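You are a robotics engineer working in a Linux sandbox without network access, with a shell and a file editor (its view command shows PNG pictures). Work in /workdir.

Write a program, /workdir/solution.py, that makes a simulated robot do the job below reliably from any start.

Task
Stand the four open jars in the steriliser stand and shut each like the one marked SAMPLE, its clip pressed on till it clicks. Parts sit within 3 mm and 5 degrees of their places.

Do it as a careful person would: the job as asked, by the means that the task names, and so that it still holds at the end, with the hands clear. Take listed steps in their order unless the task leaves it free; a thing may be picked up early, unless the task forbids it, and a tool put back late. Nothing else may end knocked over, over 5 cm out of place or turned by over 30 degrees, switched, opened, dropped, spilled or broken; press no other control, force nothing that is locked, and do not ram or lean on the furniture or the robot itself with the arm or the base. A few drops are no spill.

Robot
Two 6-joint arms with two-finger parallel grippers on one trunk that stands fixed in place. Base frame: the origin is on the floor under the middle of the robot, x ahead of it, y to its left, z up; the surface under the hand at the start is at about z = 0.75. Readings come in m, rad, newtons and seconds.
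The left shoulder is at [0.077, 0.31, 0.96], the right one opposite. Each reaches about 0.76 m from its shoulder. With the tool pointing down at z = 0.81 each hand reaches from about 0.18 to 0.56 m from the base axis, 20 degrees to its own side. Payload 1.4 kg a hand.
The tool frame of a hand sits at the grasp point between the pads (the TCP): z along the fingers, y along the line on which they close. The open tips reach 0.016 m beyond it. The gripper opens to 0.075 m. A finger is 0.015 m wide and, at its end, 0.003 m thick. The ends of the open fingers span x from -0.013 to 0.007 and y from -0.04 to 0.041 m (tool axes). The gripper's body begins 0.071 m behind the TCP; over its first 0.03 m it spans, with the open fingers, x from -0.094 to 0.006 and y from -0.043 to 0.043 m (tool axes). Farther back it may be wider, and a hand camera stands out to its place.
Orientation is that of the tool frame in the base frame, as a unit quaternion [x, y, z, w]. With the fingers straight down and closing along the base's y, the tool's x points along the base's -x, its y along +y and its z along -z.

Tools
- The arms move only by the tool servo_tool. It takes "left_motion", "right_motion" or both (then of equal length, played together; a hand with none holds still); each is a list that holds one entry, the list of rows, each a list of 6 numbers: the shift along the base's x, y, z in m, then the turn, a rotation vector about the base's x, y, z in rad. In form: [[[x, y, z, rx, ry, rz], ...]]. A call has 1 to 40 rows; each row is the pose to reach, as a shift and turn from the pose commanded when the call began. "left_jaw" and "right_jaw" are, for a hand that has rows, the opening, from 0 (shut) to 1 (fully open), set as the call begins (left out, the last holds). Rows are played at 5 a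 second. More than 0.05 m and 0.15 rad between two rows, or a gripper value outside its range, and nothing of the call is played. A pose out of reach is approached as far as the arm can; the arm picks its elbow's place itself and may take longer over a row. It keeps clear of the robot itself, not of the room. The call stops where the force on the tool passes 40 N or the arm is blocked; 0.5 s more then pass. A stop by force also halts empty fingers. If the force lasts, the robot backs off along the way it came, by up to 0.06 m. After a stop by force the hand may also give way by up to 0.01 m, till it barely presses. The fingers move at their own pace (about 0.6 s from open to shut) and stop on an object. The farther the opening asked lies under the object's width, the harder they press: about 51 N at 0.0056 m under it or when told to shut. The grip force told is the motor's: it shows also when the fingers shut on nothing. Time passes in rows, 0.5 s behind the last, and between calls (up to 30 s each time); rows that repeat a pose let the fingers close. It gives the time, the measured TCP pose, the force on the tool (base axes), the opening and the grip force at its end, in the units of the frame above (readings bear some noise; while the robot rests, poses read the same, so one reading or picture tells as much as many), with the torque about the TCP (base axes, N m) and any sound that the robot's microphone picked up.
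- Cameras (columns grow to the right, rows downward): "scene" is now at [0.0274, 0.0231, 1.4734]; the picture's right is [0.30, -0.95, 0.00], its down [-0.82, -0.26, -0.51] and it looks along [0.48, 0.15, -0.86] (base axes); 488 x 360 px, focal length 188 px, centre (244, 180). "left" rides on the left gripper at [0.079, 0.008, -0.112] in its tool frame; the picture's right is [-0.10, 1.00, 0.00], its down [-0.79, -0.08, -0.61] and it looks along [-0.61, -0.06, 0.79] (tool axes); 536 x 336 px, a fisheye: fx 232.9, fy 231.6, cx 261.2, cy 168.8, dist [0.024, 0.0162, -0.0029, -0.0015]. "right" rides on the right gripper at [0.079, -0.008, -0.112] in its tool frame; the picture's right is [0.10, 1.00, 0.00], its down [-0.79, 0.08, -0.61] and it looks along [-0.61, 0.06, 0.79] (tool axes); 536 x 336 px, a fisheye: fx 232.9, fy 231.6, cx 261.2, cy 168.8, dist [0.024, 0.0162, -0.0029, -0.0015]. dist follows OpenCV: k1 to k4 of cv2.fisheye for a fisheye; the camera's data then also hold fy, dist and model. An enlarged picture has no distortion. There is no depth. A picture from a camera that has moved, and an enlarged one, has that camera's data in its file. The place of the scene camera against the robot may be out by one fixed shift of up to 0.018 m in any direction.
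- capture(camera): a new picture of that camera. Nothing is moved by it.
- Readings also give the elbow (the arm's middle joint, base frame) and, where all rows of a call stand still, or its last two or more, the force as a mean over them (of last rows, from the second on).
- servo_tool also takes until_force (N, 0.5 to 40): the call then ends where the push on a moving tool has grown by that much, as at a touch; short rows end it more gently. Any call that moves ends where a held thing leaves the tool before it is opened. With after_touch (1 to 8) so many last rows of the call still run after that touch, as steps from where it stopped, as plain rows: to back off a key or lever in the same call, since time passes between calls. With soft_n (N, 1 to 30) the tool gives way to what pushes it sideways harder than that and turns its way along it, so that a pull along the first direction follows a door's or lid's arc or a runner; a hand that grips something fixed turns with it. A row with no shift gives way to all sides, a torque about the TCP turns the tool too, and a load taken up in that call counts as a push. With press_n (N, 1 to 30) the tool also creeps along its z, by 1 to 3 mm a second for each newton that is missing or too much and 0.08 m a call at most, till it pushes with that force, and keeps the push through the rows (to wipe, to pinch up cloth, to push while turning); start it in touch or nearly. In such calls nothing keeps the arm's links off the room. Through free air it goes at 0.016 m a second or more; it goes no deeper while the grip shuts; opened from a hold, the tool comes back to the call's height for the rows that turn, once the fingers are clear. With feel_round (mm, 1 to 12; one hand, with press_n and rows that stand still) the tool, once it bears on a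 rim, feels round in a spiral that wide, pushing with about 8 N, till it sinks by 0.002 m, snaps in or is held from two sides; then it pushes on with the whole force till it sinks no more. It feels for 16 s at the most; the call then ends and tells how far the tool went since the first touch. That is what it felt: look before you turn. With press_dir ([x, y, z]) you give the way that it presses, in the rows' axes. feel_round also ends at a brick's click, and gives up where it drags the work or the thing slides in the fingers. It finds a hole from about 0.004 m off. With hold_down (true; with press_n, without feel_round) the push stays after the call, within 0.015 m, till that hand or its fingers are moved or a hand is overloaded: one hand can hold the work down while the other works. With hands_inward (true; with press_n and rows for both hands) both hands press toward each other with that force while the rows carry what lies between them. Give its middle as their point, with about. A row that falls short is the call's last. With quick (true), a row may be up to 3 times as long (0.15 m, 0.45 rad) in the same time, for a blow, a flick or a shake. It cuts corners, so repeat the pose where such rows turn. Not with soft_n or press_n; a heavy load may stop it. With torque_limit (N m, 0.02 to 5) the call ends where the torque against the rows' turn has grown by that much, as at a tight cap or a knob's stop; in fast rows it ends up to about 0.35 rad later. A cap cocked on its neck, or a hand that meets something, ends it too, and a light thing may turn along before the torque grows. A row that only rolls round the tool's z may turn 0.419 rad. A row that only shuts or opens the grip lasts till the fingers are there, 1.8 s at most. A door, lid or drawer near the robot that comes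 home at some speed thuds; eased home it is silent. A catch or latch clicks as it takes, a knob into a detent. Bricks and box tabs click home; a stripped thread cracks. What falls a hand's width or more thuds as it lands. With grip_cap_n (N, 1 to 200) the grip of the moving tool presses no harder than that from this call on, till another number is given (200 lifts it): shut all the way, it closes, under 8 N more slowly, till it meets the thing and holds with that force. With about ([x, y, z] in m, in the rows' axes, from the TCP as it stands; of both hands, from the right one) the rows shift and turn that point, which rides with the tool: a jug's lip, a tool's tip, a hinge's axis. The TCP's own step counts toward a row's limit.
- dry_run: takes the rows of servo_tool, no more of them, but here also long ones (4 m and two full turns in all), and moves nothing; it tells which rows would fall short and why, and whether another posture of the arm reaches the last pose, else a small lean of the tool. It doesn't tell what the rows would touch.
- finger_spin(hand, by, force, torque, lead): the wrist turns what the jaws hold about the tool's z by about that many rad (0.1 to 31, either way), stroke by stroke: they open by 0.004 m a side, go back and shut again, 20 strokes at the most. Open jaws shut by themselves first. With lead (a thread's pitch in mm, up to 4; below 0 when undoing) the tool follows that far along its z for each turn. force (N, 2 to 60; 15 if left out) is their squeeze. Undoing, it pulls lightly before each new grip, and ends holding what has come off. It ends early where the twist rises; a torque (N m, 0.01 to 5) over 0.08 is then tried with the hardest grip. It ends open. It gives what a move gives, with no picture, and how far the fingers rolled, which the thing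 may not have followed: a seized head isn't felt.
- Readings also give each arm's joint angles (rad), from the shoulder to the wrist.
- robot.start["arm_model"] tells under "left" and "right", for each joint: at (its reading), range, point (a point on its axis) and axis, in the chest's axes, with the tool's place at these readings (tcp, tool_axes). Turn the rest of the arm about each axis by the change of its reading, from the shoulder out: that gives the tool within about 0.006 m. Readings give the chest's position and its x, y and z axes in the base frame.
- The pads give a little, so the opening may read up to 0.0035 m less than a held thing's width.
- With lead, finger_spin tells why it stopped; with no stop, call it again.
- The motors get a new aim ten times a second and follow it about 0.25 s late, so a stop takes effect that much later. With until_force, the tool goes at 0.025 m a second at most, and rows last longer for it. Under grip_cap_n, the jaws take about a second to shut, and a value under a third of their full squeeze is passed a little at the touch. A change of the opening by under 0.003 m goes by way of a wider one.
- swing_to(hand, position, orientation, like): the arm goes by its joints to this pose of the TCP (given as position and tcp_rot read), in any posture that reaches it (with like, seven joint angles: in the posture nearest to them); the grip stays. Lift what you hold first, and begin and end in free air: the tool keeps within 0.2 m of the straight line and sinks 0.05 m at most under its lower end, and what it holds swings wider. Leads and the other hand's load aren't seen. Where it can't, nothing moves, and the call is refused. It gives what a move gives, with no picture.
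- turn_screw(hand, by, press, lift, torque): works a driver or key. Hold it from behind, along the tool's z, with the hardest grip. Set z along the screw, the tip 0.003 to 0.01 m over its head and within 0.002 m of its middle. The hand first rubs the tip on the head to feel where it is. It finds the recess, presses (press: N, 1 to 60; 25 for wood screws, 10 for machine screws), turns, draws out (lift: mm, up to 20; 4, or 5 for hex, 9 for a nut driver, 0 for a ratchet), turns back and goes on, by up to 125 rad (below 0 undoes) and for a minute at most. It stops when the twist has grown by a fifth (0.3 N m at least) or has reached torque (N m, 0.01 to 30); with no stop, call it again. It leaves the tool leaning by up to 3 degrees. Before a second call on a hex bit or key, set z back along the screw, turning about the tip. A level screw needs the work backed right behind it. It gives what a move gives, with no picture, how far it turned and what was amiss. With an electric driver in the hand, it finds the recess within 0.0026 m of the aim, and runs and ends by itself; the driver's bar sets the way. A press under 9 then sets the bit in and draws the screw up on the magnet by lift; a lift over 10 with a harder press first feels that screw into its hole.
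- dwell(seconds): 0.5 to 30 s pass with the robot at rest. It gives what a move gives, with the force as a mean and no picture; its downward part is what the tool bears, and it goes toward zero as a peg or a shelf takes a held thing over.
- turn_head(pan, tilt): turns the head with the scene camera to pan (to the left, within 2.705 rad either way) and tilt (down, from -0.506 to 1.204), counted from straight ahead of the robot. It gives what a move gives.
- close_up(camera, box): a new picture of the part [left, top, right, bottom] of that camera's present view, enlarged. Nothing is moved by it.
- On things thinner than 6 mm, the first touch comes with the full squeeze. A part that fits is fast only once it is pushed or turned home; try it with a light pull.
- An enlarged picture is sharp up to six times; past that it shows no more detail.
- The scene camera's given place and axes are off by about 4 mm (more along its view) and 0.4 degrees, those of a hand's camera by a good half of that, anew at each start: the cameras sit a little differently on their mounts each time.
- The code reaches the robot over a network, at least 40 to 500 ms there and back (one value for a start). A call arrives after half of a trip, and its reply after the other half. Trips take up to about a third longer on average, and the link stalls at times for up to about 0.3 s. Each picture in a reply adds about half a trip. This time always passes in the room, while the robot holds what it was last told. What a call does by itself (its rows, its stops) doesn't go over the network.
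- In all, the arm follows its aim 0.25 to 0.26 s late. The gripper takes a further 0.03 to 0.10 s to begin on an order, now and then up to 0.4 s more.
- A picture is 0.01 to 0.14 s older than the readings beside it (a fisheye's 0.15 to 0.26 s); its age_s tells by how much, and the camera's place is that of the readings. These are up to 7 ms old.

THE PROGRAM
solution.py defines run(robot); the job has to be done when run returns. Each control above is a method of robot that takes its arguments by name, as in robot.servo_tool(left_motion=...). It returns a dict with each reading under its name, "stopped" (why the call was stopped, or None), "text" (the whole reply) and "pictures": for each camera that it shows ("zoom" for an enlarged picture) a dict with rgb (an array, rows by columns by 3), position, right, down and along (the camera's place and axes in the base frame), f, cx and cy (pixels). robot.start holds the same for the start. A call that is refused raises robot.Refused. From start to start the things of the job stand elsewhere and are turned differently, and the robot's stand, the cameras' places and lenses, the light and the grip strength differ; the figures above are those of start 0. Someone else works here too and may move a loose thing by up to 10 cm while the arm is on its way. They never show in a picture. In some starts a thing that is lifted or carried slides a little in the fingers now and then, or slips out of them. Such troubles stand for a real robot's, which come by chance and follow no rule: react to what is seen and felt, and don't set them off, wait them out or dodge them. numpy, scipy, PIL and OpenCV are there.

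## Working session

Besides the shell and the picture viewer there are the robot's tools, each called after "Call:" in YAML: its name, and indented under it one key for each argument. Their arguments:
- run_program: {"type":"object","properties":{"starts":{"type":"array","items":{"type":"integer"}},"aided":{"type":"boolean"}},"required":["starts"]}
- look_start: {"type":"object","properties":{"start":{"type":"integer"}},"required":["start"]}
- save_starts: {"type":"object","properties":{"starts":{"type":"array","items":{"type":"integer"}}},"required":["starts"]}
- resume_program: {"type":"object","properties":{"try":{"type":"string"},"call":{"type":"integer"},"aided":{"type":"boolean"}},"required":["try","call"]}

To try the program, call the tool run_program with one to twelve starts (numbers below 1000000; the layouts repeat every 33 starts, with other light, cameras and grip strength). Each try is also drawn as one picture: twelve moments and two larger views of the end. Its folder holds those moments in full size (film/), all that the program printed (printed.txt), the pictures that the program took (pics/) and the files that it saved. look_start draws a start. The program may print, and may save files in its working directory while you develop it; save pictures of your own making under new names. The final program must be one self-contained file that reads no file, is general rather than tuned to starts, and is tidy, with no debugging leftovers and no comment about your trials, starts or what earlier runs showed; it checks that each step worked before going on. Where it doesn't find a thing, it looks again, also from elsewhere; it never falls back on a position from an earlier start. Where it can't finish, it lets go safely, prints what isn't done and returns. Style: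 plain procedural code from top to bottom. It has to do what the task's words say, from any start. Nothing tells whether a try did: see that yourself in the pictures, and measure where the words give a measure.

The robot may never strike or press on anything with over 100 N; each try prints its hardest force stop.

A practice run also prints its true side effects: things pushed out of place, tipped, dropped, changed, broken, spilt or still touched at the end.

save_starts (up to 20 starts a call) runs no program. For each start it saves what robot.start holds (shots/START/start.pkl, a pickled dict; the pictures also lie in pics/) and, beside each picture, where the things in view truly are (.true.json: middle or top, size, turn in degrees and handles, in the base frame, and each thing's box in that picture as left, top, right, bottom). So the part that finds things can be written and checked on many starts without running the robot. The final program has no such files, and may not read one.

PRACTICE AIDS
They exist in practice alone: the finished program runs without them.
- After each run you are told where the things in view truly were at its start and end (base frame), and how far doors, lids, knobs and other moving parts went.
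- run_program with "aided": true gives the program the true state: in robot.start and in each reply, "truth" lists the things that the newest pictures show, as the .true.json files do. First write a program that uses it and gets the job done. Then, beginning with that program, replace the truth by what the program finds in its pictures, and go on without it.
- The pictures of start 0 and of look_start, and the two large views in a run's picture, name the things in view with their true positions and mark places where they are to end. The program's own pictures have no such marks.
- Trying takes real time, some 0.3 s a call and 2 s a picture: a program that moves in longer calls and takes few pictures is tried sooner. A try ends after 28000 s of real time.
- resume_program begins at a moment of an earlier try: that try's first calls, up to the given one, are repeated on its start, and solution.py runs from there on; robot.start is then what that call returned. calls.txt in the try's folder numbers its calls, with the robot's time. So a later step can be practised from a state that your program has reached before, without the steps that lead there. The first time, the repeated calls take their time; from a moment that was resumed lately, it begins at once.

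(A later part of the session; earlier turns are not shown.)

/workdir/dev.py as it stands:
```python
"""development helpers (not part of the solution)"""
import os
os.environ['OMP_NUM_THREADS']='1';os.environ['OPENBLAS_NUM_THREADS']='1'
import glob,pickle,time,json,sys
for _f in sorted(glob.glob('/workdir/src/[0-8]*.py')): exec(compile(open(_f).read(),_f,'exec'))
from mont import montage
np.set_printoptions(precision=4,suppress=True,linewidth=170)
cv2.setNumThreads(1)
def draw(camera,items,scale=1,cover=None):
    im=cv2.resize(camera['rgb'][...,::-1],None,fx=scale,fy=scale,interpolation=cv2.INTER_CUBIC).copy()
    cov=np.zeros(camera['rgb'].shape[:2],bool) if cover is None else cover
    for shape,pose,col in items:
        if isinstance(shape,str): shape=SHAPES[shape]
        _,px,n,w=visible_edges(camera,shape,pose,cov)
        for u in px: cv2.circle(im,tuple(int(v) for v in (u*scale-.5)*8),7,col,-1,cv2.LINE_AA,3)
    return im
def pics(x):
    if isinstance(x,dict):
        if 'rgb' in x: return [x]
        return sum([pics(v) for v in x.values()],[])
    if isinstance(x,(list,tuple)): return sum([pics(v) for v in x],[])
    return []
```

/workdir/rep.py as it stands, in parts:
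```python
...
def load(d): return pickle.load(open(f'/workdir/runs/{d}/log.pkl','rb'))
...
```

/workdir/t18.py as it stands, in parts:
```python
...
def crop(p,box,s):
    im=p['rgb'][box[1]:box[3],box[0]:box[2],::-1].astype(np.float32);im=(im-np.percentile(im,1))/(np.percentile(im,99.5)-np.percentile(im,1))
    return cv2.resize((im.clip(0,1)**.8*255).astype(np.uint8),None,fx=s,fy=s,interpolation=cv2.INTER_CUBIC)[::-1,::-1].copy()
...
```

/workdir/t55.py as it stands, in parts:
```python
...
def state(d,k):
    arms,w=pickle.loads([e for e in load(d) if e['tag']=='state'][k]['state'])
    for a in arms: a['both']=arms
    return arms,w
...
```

View /workdir/runs/044_start198/film.png

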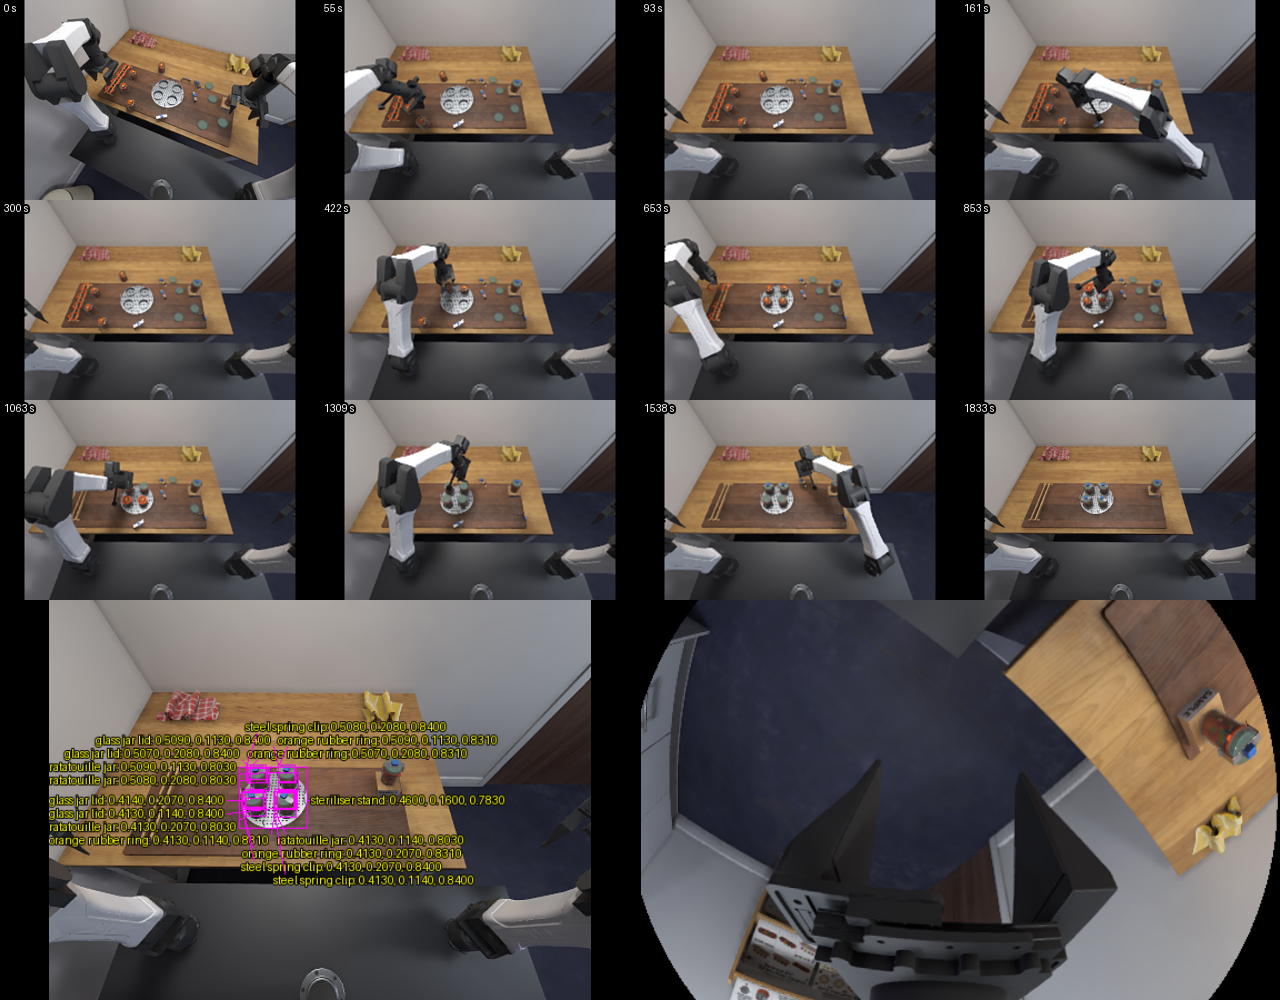

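```bash
cd /workdir && ls runs/044_start198/pics | tail -8; ls runs/044_start198/pics | wc -l; python3 - <<'E'
from PIL import Image, ImageDraw
import glob, os, numpy as np, json
runs=sorted(glob.glob('runs/044_*'))
W=Image.new('RGB',(4*380,3*300))
for i,r in enumerate(runs):
    f=sorted(glob.glob(r+'/film/*.png'))[-1]
    im=Image.open(f).convert('RGB')
    a=np.asarray(im).astype(int)
    print(r, im.size, end='; ')
    w,h=im.size
    c=im.crop((int(w*.3),int(h*.33),int(w*.3)+int(w*.33),int(h*.33)+int(w*.33*300/380))).resize((380,300),Image.LANCZOS)
    ImageDraw.Draw(c).text((4,4),r[-3:],fill='yellow')
    W.paste(c,((i%4)*380,(i//4)*300))
W.save('pics/end044.png')
E
```

```text
925_zoom.json
925_zoom.png
931_zoom.json
931_zoom.png
942_zoom.json
942_zoom.png
953_zoom.json
953_zoom.png
444
runs/044_start193 (640, 400); runs/044_start194 (640, 400); runs/044_start195 (640, 400); runs/044_start196 (640, 400); runs/044_start197 (640, 400); runs/044_start198 (640, 400); runs/044_start199 (640, 400); runs/044_start200 (640, 400); runs/044_start201 (640, 400); runs/044_start202 (640, 400); runs/044_start203 (640, 400); runs/044_start204 (640, 400); 
```

View /workdir/pics/end044.png

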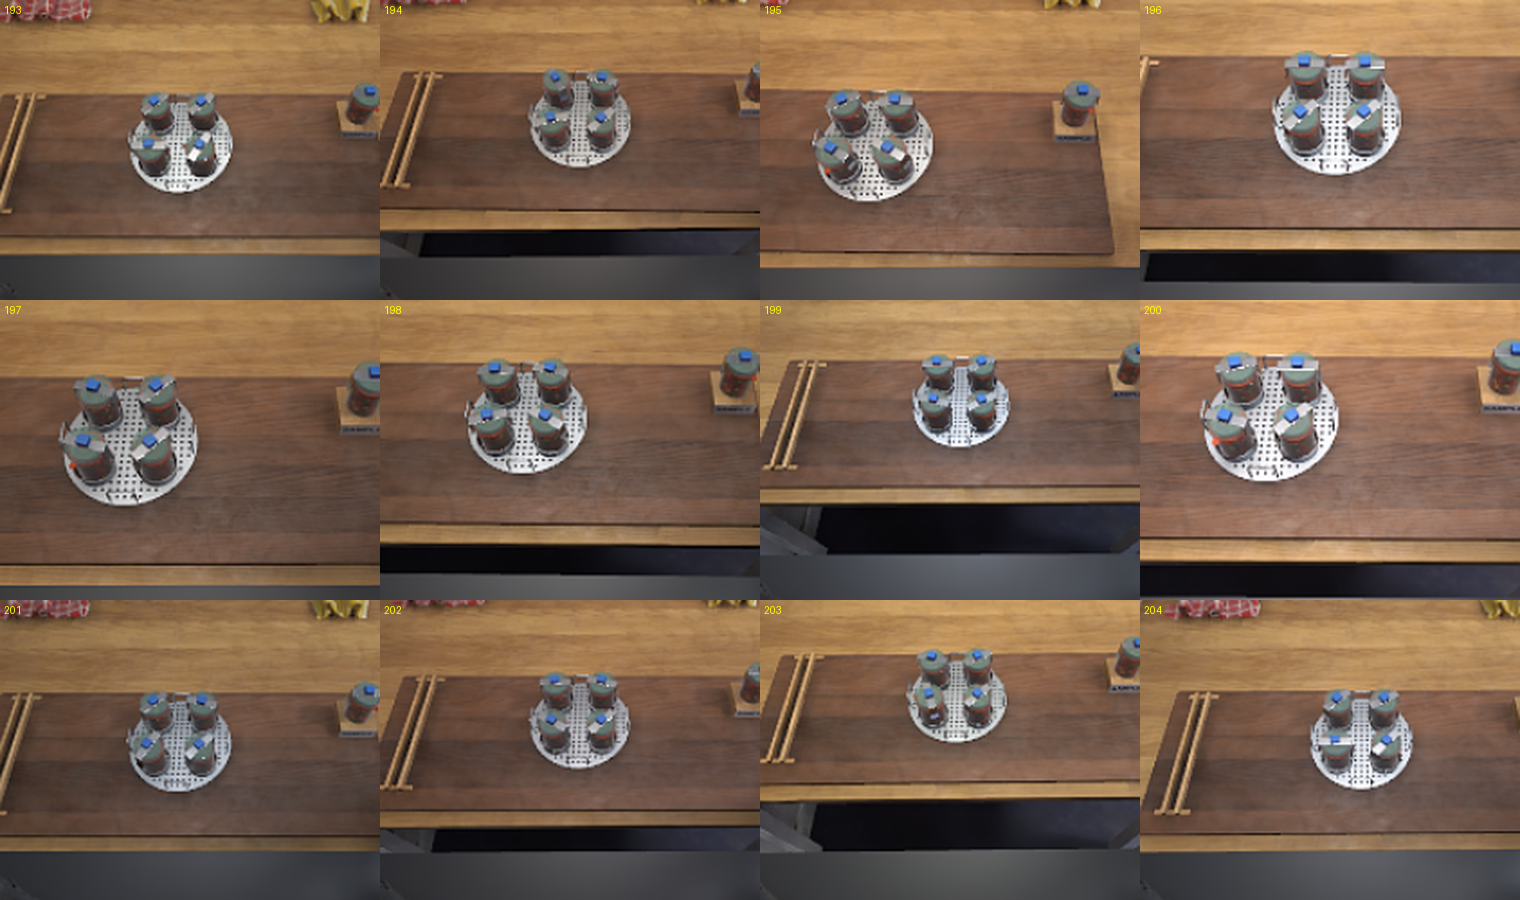

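```bash
cd /workdir && grep -v -E '^[0-9]+ [0-9.]+ s [a-z_]+$' runs/044_*/calls.txt | head; python3 - <<'E'
import glob, json, re
for r in sorted(glob.glob('runs/044_*')):
    calls=[l.split() for l in open(r+'/calls.txt')]
    names=[c[3] for c in calls]
    s=''.join('z' if n=='close_up' else '.' for n in names)
    starts=[m.start() for m in re.finditer('z{6,}',s)]
    print(r[-3:], len(starts)-1, [ (int(calls[i][0])) for i in starts])
E
ls runs/044_start198/pics | head -8; cat runs/044_start198/pics/925_zoom.json | head -c 600; ls exp | tr '\n' ' '; ls *.py | tr '\n' ' '
```

```text
193 20 [9, 84, 130, 168, 206, 243, 290, 330, 369, 402, 453, 486, 559, 594, 629, 663, 717, 767, 812, 856, 903]
194 19 [9, 86, 123, 160, 175, 213, 249, 304, 342, 379, 415, 455, 498, 532, 570, 606, 650, 690, 730, 777]
195 19 [9, 85, 123, 163, 177, 217, 279, 313, 347, 386, 427, 485, 545, 592, 635, 669, 718, 770, 816, 851]
196 20 [9, 86, 127, 165, 201, 241, 280, 321, 365, 412, 459, 498, 536, 565, 605, 641, 676, 719, 756, 806, 856]
197 19 [9, 85, 120, 156, 194, 232, 271, 303, 335, 369, 408, 442, 478, 493, 539, 585, 621, 657, 713, 748]
198 21 [9, 86, 132, 169, 210, 251, 290, 331, 388, 428, 461, 496, 530, 563, 596, 630, 666, 713, 728, 776, 815, 854]
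199 23 [9, 84, 119, 143, 180, 216, 230, 266, 303, 346, 378, 420, 485, 526, 562, 604, 652, 685, 729, 768, 802, 848, 891, 931]
200 17 [9, 86, 125, 162, 200, 237, 283, 323, 362, 401, 440, 501, 537, 574, 607, 642, 678, 715]
201 16 [9, 85, 130, 170, 209, 246, 279, 319, 352, 387, 423, 458, 492, 541, 581, 618, 664]
202 23 [9, 86, 136, 173, 231, 270, 310, 349, 389, 421, 487, 525, 565, 588, 624, 659, 695, 738, 779, 818, 881, 920, 978, 1023]
203 21 [9, 84, 153, 174, 218, 233, 269, 313, 336, 381, 420, 461, 500, 539, 574, 610, 643, 680, 721, 755, 793, 833]
204 19 [9, 86, 119, 159, 211, 256, 292, 331, 369, 407, 475, 508, 554, 603, 638, 674, 711, 780, 819, 853]
000_left.json
000_left.png
000_right.json
000_right.png
000_scene.json
000_scene.png
010_scene.json
010_scene.png
{"position": [0.273, 0.2608, 0.9553], "right": [-0.5838, 0.8118, 0.0161], "down": [0.6135, 0.4279, 0.6636], "along": [0.5319, 0.3973, -0.7479], "f": 704.0, "cx": 277.3, "cy": 444.8, "age_s": 0.18}across.py base.py d1.py d2.py d3.py dbg.py drag.py e1.py e2.py e3.py one.py press.py r1.py r2.py ringpics.py rings.py slab.py smoke.py state.py survey.py data.py dev.py k0.py lint.py lst.py mkresume.py mont.py ortho.py ov.py plan.py rep.py sh.py solution.py t1.py t10.py t11.py t12.py t13.py t14.py t15.py t16.py t17.py t18.py t19.py t2.py t20.py t21.py t22.py t23.py t24.py t25.py t26.py t27.py t28.py t29.py t2b.py t3.py t30.py t31.py t32.py t33.py t34.py t35.py t36.py t37.py t38.py t39.py t4.py t40.py t41.py t42.py t43.py t44.py t45.py t46.py t47.py t48.py t49.py t4b.py t5.py t50.py t51.py t52.py t53.py t54.py t55.py t56.py t57.py t58.py t59.py t6.py t60.py t61.py t62.py t63.py t64.py t65.py t66.py t70.py t71.py t72.py t73.py t74.py t75.py t76.py t77.py t78.py t79.py t80.py t81.py t82.py t83.py t84.py t85.py t86.py t87.py t88.py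 
```

Call:
look_start:
  start: 210

```text
time_s: 0.0
left_position: [0.2359, 0.4929, 1.006]
left_tcp_rot: [-0.006, 1.0, 0.004, -0.007]
left_contact_force: [0.9, 0.0, -0.2]
left_torque: [0.03, 0.0, 0.0]
left_gripper_width: 0.0749
left_finger_force: 0.1
left_joint angles: [-0.712, 0.087, 0.0, 1.634, 1.426, 1.587, -0.7]
left_elbow: [0.0928, 0.328, 1.2229]
right_position: [0.2651, -0.0745, 0.9763]
right_tcp_rot: [-0.009, 1.0, -0.004, 0.009]
right_contact_force: [-0.5, 0.3, -0.2]
right_torque: [-0.01, 0.01, 0.04]
right_gripper_width: 0.0749
right_finger_force: 0.0
right_joint angles: [0.747, 0.239, 0.0, 1.569, 1.326, 1.59, 0.73]
right_elbow: [0.121, -0.244, 1.2169]
chest position: [0.0002, 0.0002, 0.96]
chest axes: [[1.0, 0.0, 0.0], [0.0, 1.0, 0.0], [0.0, 0.0, 1.0]]
head pan, tilt: [0.482, 0.915]
pictures: runs/045_start210/pics/000_scene.png, runs/045_start210/pics/000_right.png, runs/045_start210/pics/000_left.png
```

View /workdir/runs/045_start210/pics/000_scene.png

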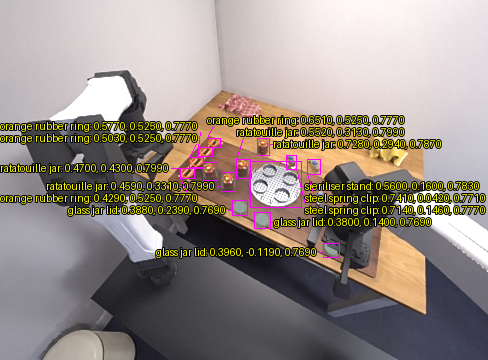

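```bash
cd /workdir && cp solution.py /tmp/solution_044.py && md5sum solution.py runs/044_start193/solution.py && python3 - <<'E'
import json,glob
for f in glob.glob('shots/12/**/*scene*.true.json',recursive=True)[:1]:
    d=json.load(open(f))
    for t in (d if isinstance(d,list) else d.get('things',d)):
        print({k:v for k,v in t.items() if k in('name','middle','top','size','turn','turned')})
E
ls runs | grep -E 'start(12|45|78|111|144|177)$'; sed -n 1,40p t55.py
```

```text
6676009a33e6acf1b09e6248f53ae9f4  solution.py
6676009a33e6acf1b09e6248f53ae9f4  runs/044_start193/solution.py
{'name': 'steriliser stand', 'size': [0.216, 0.216, 0.043]}
{'name': 'ratatouille jar', 'size': [0.058, 0.058, 0.074]}
{'name': 'orange rubber ring', 'size': [0.058, 0.057, 0.003]}
{'name': 'glass jar lid', 'size': [0.058, 0.058, 0.015]}
{'name': 'ratatouille jar', 'size': [0.058, 0.058, 0.074]}
{'name': 'orange rubber ring', 'size': [0.058, 0.057, 0.003]}
{'name': 'glass jar lid', 'size': [0.058, 0.058, 0.015]}
{'name': 'ratatouille jar', 'size': [0.058, 0.058, 0.074]}
{'name': 'orange rubber ring', 'size': [0.058, 0.057, 0.003]}
{'name': 'glass jar lid', 'size': [0.058, 0.058, 0.015]}
{'name': 'ratatouille jar', 'size': [0.058, 0.058, 0.074]}
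{'name': 'orange rubber ring', 'size': [0.058, 0.057, 0.003]}
{'name': 'glass jar lid', 'size': [0.058, 0.058, 0.015]}
{'name': 'steel spring clip', 'size': [0.07, 0.016, 0.042]}
{'name': 'steel spring clip', 'size': [0.07, 0.016, 0.042]}
{'name': 'steel spring clip', 'size': [0.07, 0.016, 0.042]}
023_start12
026_start78
027_start111
036_start12
041_start12
from rep import *
exec(open('src/90_job.py').read())
def state(d,k):
    arms,w=pickle.loads([e for e in load(d) if e['tag']=='state'][k]['state'])
    for a in arms: a['both']=arms
    return arms,w
if __name__=='__main__':
    arms,w=state(sys.argv[1],int(sys.argv[2]))
    print(w['stand'][:3,3],np.degrees(np.arctan2(w['stand'][1,0],w['stand'][0,0])),w['board'][:3,3],[a['origin'] for a in arms],[a['offsets'] for a in arms])
    for t in loose_parts(w):
        if t['pose'][0,3]>.62:
            print(t['kind'],t['pose'][:3,3],t['pose'][:3,2],will_be_shut_in(arms,w,t),taking_costs(arms,t,margins_of(heights_of(w,[t]))).min())
            if t['kind']=='lid':
                mg=margins_of(heights_of(w,[t]))
                xs=np.arange(.63,.72,.01);ys=np.arange(-.12,.2,.01)
                for x in xs[::-1]:
                    P=np.array([shift(x,y,t['pose'][2,3]) for y in ys[::-1]])
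                    c=cost_table(arms,'lid',P,mg).min(axis=1)
                    print('%.2f'%x,' '.join('%2.0f'%v if np.isfinite(v) else ' .' for v in c))
                print('    ',' '.join('%2d'%abs(round(y*100)) for y in ys[::-1]))
                print(plan_pushing(arms,w,t) is not None)
```

```bash
cd /workdir && python3 rep.py b 041 x 2>/dev/null | grep start12; cat runs/041_start12/printed.txt | tail -2 | cut -c1-300; python3 - <<'E'
from t55 import *
d='runs/041_start12'
n=len([e for e in load(d) if e['tag']=='state'])
print(n)
for k in (0,n-1):
    arms,w=state(d,k)
    print('stand',w['stand'][:3,3],'board',w['board'][:3,3], [len(s) for s in w['stacks']])
    for t in w['things']:
        print(t['kind'],t['pose'][:3,3].round(3),t['pose'][:3,2].round(2),t['pose'][:3,1].round(2),round(t['support'],2))
    print({k:(v.min(0).round(3),v.max(0).round(3)) for k,v in w['fixtures'].items()})
E
ls runs/041_start12/film
```

```text
/workdir/runs/041_start12 FileNotFoundError(2, 'No such file or directory')
cat: runs/041_start12/printed.txt: No such file or directory
Traceback (most recent call last):
  File "<stdin>", line 3, in <module>
  File "/workdir/rep.py", line 4, in load
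    def load(d): return pickle.load(open(f'/workdir/runs/{d}/log.pkl','rb'))
                                    ~~~~^^^^^^^^^^^^^^^^^^^^^^^^^^^^^^^^^^^
FileNotFoundError: [Errno 2] No such file or directory: '/workdir/runs/runs/041_start12/log.pkl'
ls: cannot access 'runs/041_start12/film': No such file or directory
```

```bash
cd /workdir && ls -la runs/041_start12 runs/036_start12 runs/027_start111; cat > t89.py <<'E'
from t55 import *
for d in ('036_start12','027_start111'):
  try:
    n=len([e for e in load(d) if e['tag']=='state'])
    print(d,n)
    for k in (0,n-1):
        arms,w=state(d,k)
        print('stand',w['stand'][:3,3],'board',w['board'][:3,3], [len(s) for s in w['stacks']])
        for t in w['things']:
            print(t['kind'],t['pose'][:3,3].round(3),t['pose'][:3,2].round(2),t['pose'][:3,1].round(2),round(t['support'],2))
        print({k:(v.min(0).round(3),v.max(0).round(3)) for k,v in w['fixtures'].items()})
    break
  except Exception as e: print(d,e)
E
python3 t89.py
```

```text
runs/027_start111:
total 24820
drwxr-xr-x   4 agent agent     4096 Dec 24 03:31 .
drwxr-xr-x 196 agent agent     4096 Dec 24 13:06 ..
-rw-r--r--   1 agent agent    18451 Jan  1  1970 calls.txt
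drwxr-xr-x   2 agent agent     4096 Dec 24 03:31 film
-rw-r--r--   1 agent agent  1344200 Jan  1  1970 film.png
-rw-r--r--   1 agent agent 23913686 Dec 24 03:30 log.pkl
drwxr-xr-x   2 agent agent    20480 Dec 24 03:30 pics
-rw-r--r--   1 agent agent       50 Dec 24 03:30 printed.txt
-rw-r--r--   1 agent agent    93628 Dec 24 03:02 solution.py

runs/036_start12:
total 13536
drwxr-xr-x   4 agent agent     4096 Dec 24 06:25 .
drwxr-xr-x 196 agent agent     4096 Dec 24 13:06 ..
-rw-r--r--   1 agent agent    15753 Jan  1  1970 calls.txt
drwxr-xr-x   2 agent agent     4096 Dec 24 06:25 film
-rw-r--r--   1 agent agent  1317691 Jan  1  1970 film.png
-rw-r--r--   1 agent agent 12395322 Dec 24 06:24 log.pkl
drwxr-xr-x   2 agent agent    12288 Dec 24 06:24 pics
-rw-r--r--   1 agent agent        2 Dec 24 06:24 printed.txt
-rw-r--r--   1 agent agent    97291 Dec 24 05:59 solution.py

runs/041_start12:
total 12
drwxr-xr-x   3 agent agent 4096 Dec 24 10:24 .
drwxr-xr-x 196 agent agent 4096 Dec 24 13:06 ..
drwxr-xr-x   2 agent agent 4096 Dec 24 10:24 pics
036_start12 1
stand [0.5706 0.164  0.765 ] board [0.538 0.164 0.762] [0, 0, 0, 0]
sample [ 0.633 -0.217  0.786] [ 0.01 -0.    1.  ] [-0.  1.  0.] 0.54
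clip [ 0.577 -0.023  0.765] [-0.09  0.04  0.99] [-0.99 -0.13 -0.08] 0.81
clip [0.721 0.148 0.757] [0.09 0.11 0.99] [-0.72 -0.68  0.14] 0.8
clip [ 0.403 -0.182  0.762] [-0.14 -0.01  0.99] [-0.99  0.07 -0.14] 0.75
clip [0.75  0.047 0.752] [ 0.   -0.01  1.  ] [-0.64 -0.77 -0.  ] 0.76
ring [0.583 0.53  0.776] [-0.01 -0.02  1.  ] [-0.85 -0.52 -0.02] 0.86
ring [0.435 0.529 0.776] [-0.02 -0.01  1.  ] [-1.   -0.02 -0.02] 0.86
ring [0.509 0.53  0.776] [-0.01 -0.01  1.  ] [-0.96 -0.28 -0.02] 0.86
ring [0.658 0.531 0.776] [-0.02 -0.01  1.  ] [-0.7  -0.72 -0.02] 0.84
lid [0.396 0.241 0.762] [ 0.01 -0.    1.  ] [-0.  1.  0.] 0.71
lid [ 0.407 -0.118  0.762] [ 0.01 -0.01  1.  ] [0.   1.   0.01] 0.71
lid [0.389 0.142 0.763] [0.02 0.01 1.  ] [ 0.    1.   -0.01] 0.64
lid [ 0.75  -0.151  0.75 ] [-0.01  0.    1.  ] [ 0.  1. -0.] 0.64
jar [0.737 0.3   0.75 ] [ 0. -0.  1.] [0. 1. 0.] 0.69
jar [0.467 0.334 0.762] [ 0. -0.  1.] [-0.  1.  0.] 0.69
jar [0.477 0.434 0.762] [-0.01  0.    1.  ] [ 0.  1. -0.] 0.68
jar [0.56  0.317 0.762] [-0.  0.  1.] [ 0.02  1.   -0.  ] 0.65
{'block': (array([ 0.591, -0.259,  0.762]), array([ 0.675, -0.175,  0.786])), 'rack': (array([0.37 , 0.51 , 0.762]), array([0.7  , 0.549, 0.776]))}
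stand [0.5706 0.164  0.765 ] board [0.538 0.164 0.762] [0, 0, 0, 0]
sample [ 0.633 -0.217  0.786] [ 0.01 -0.    1.  ] [-0.  1.  0.] 0.54
clip [ 0.577 -0.023  0.765] [-0.09  0.04  0.99] [-0.99 -0.13 -0.08] 0.81
clip [0.721 0.148 0.757] [0.09 0.11 0.99] [-0.72 -0.68  0.14] 0.8
clip [ 0.403 -0.182  0.762] [-0.14 -0.01  0.99] [-0.99  0.07 -0.14] 0.75
clip [0.75  0.047 0.752] [ 0.   -0.01  1.  ] [-0.64 -0.77 -0.  ] 0.76
ring [0.583 0.53  0.776] [-0.01 -0.02  1.  ] [-0.85 -0.52 -0.02] 0.86
ring [0.435 0.529 0.776] [-0.02 -0.01  1.  ] [-1.   -0.02 -0.02] 0.86
ring [0.509 0.53  0.776] [-0.01 -0.01  1.  ] [-0.96 -0.28 -0.02] 0.86
ring [0.658 0.531 0.776] [-0.02 -0.01  1.  ] [-0.7  -0.72 -0.02] 0.84
lid [0.396 0.241 0.762] [ 0.01 -0.    1.  ] [-0.  1.  0.] 0.71
lid [ 0.407 -0.118  0.762] [ 0.01 -0.01  1.  ] [0.   1.   0.01] 0.71
lid [0.389 0.142 0.763] [0.02 0.01 1.  ] [ 0.    1.   -0.01] 0.64
lid [ 0.75  -0.151  0.75 ] [-0.01  0.    1.  ] [ 0.  1. -0.] 0.64
jar [0.737 0.3   0.75 ] [ 0. -0.  1.] [0. 1. 0.] 0.69
jar [0.467 0.334 0.762] [ 0. -0.  1.] [-0.  1.  0.] 0.69
jar [0.477 0.434 0.762] [-0.01  0.    1.  ] [ 0.  1. -0.] 0.68
jar [0.56  0.317 0.762] [-0.  0.  1.] [ 0.02  1.   -0.  ] 0.65
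{'block': (array([ 0.591, -0.259,  0.762]), array([ 0.675, -0.175,  0.786])), 'rack': (array([0.37 , 0.51 , 0.762]), array([0.7  , 0.549, 0.776]))}
```

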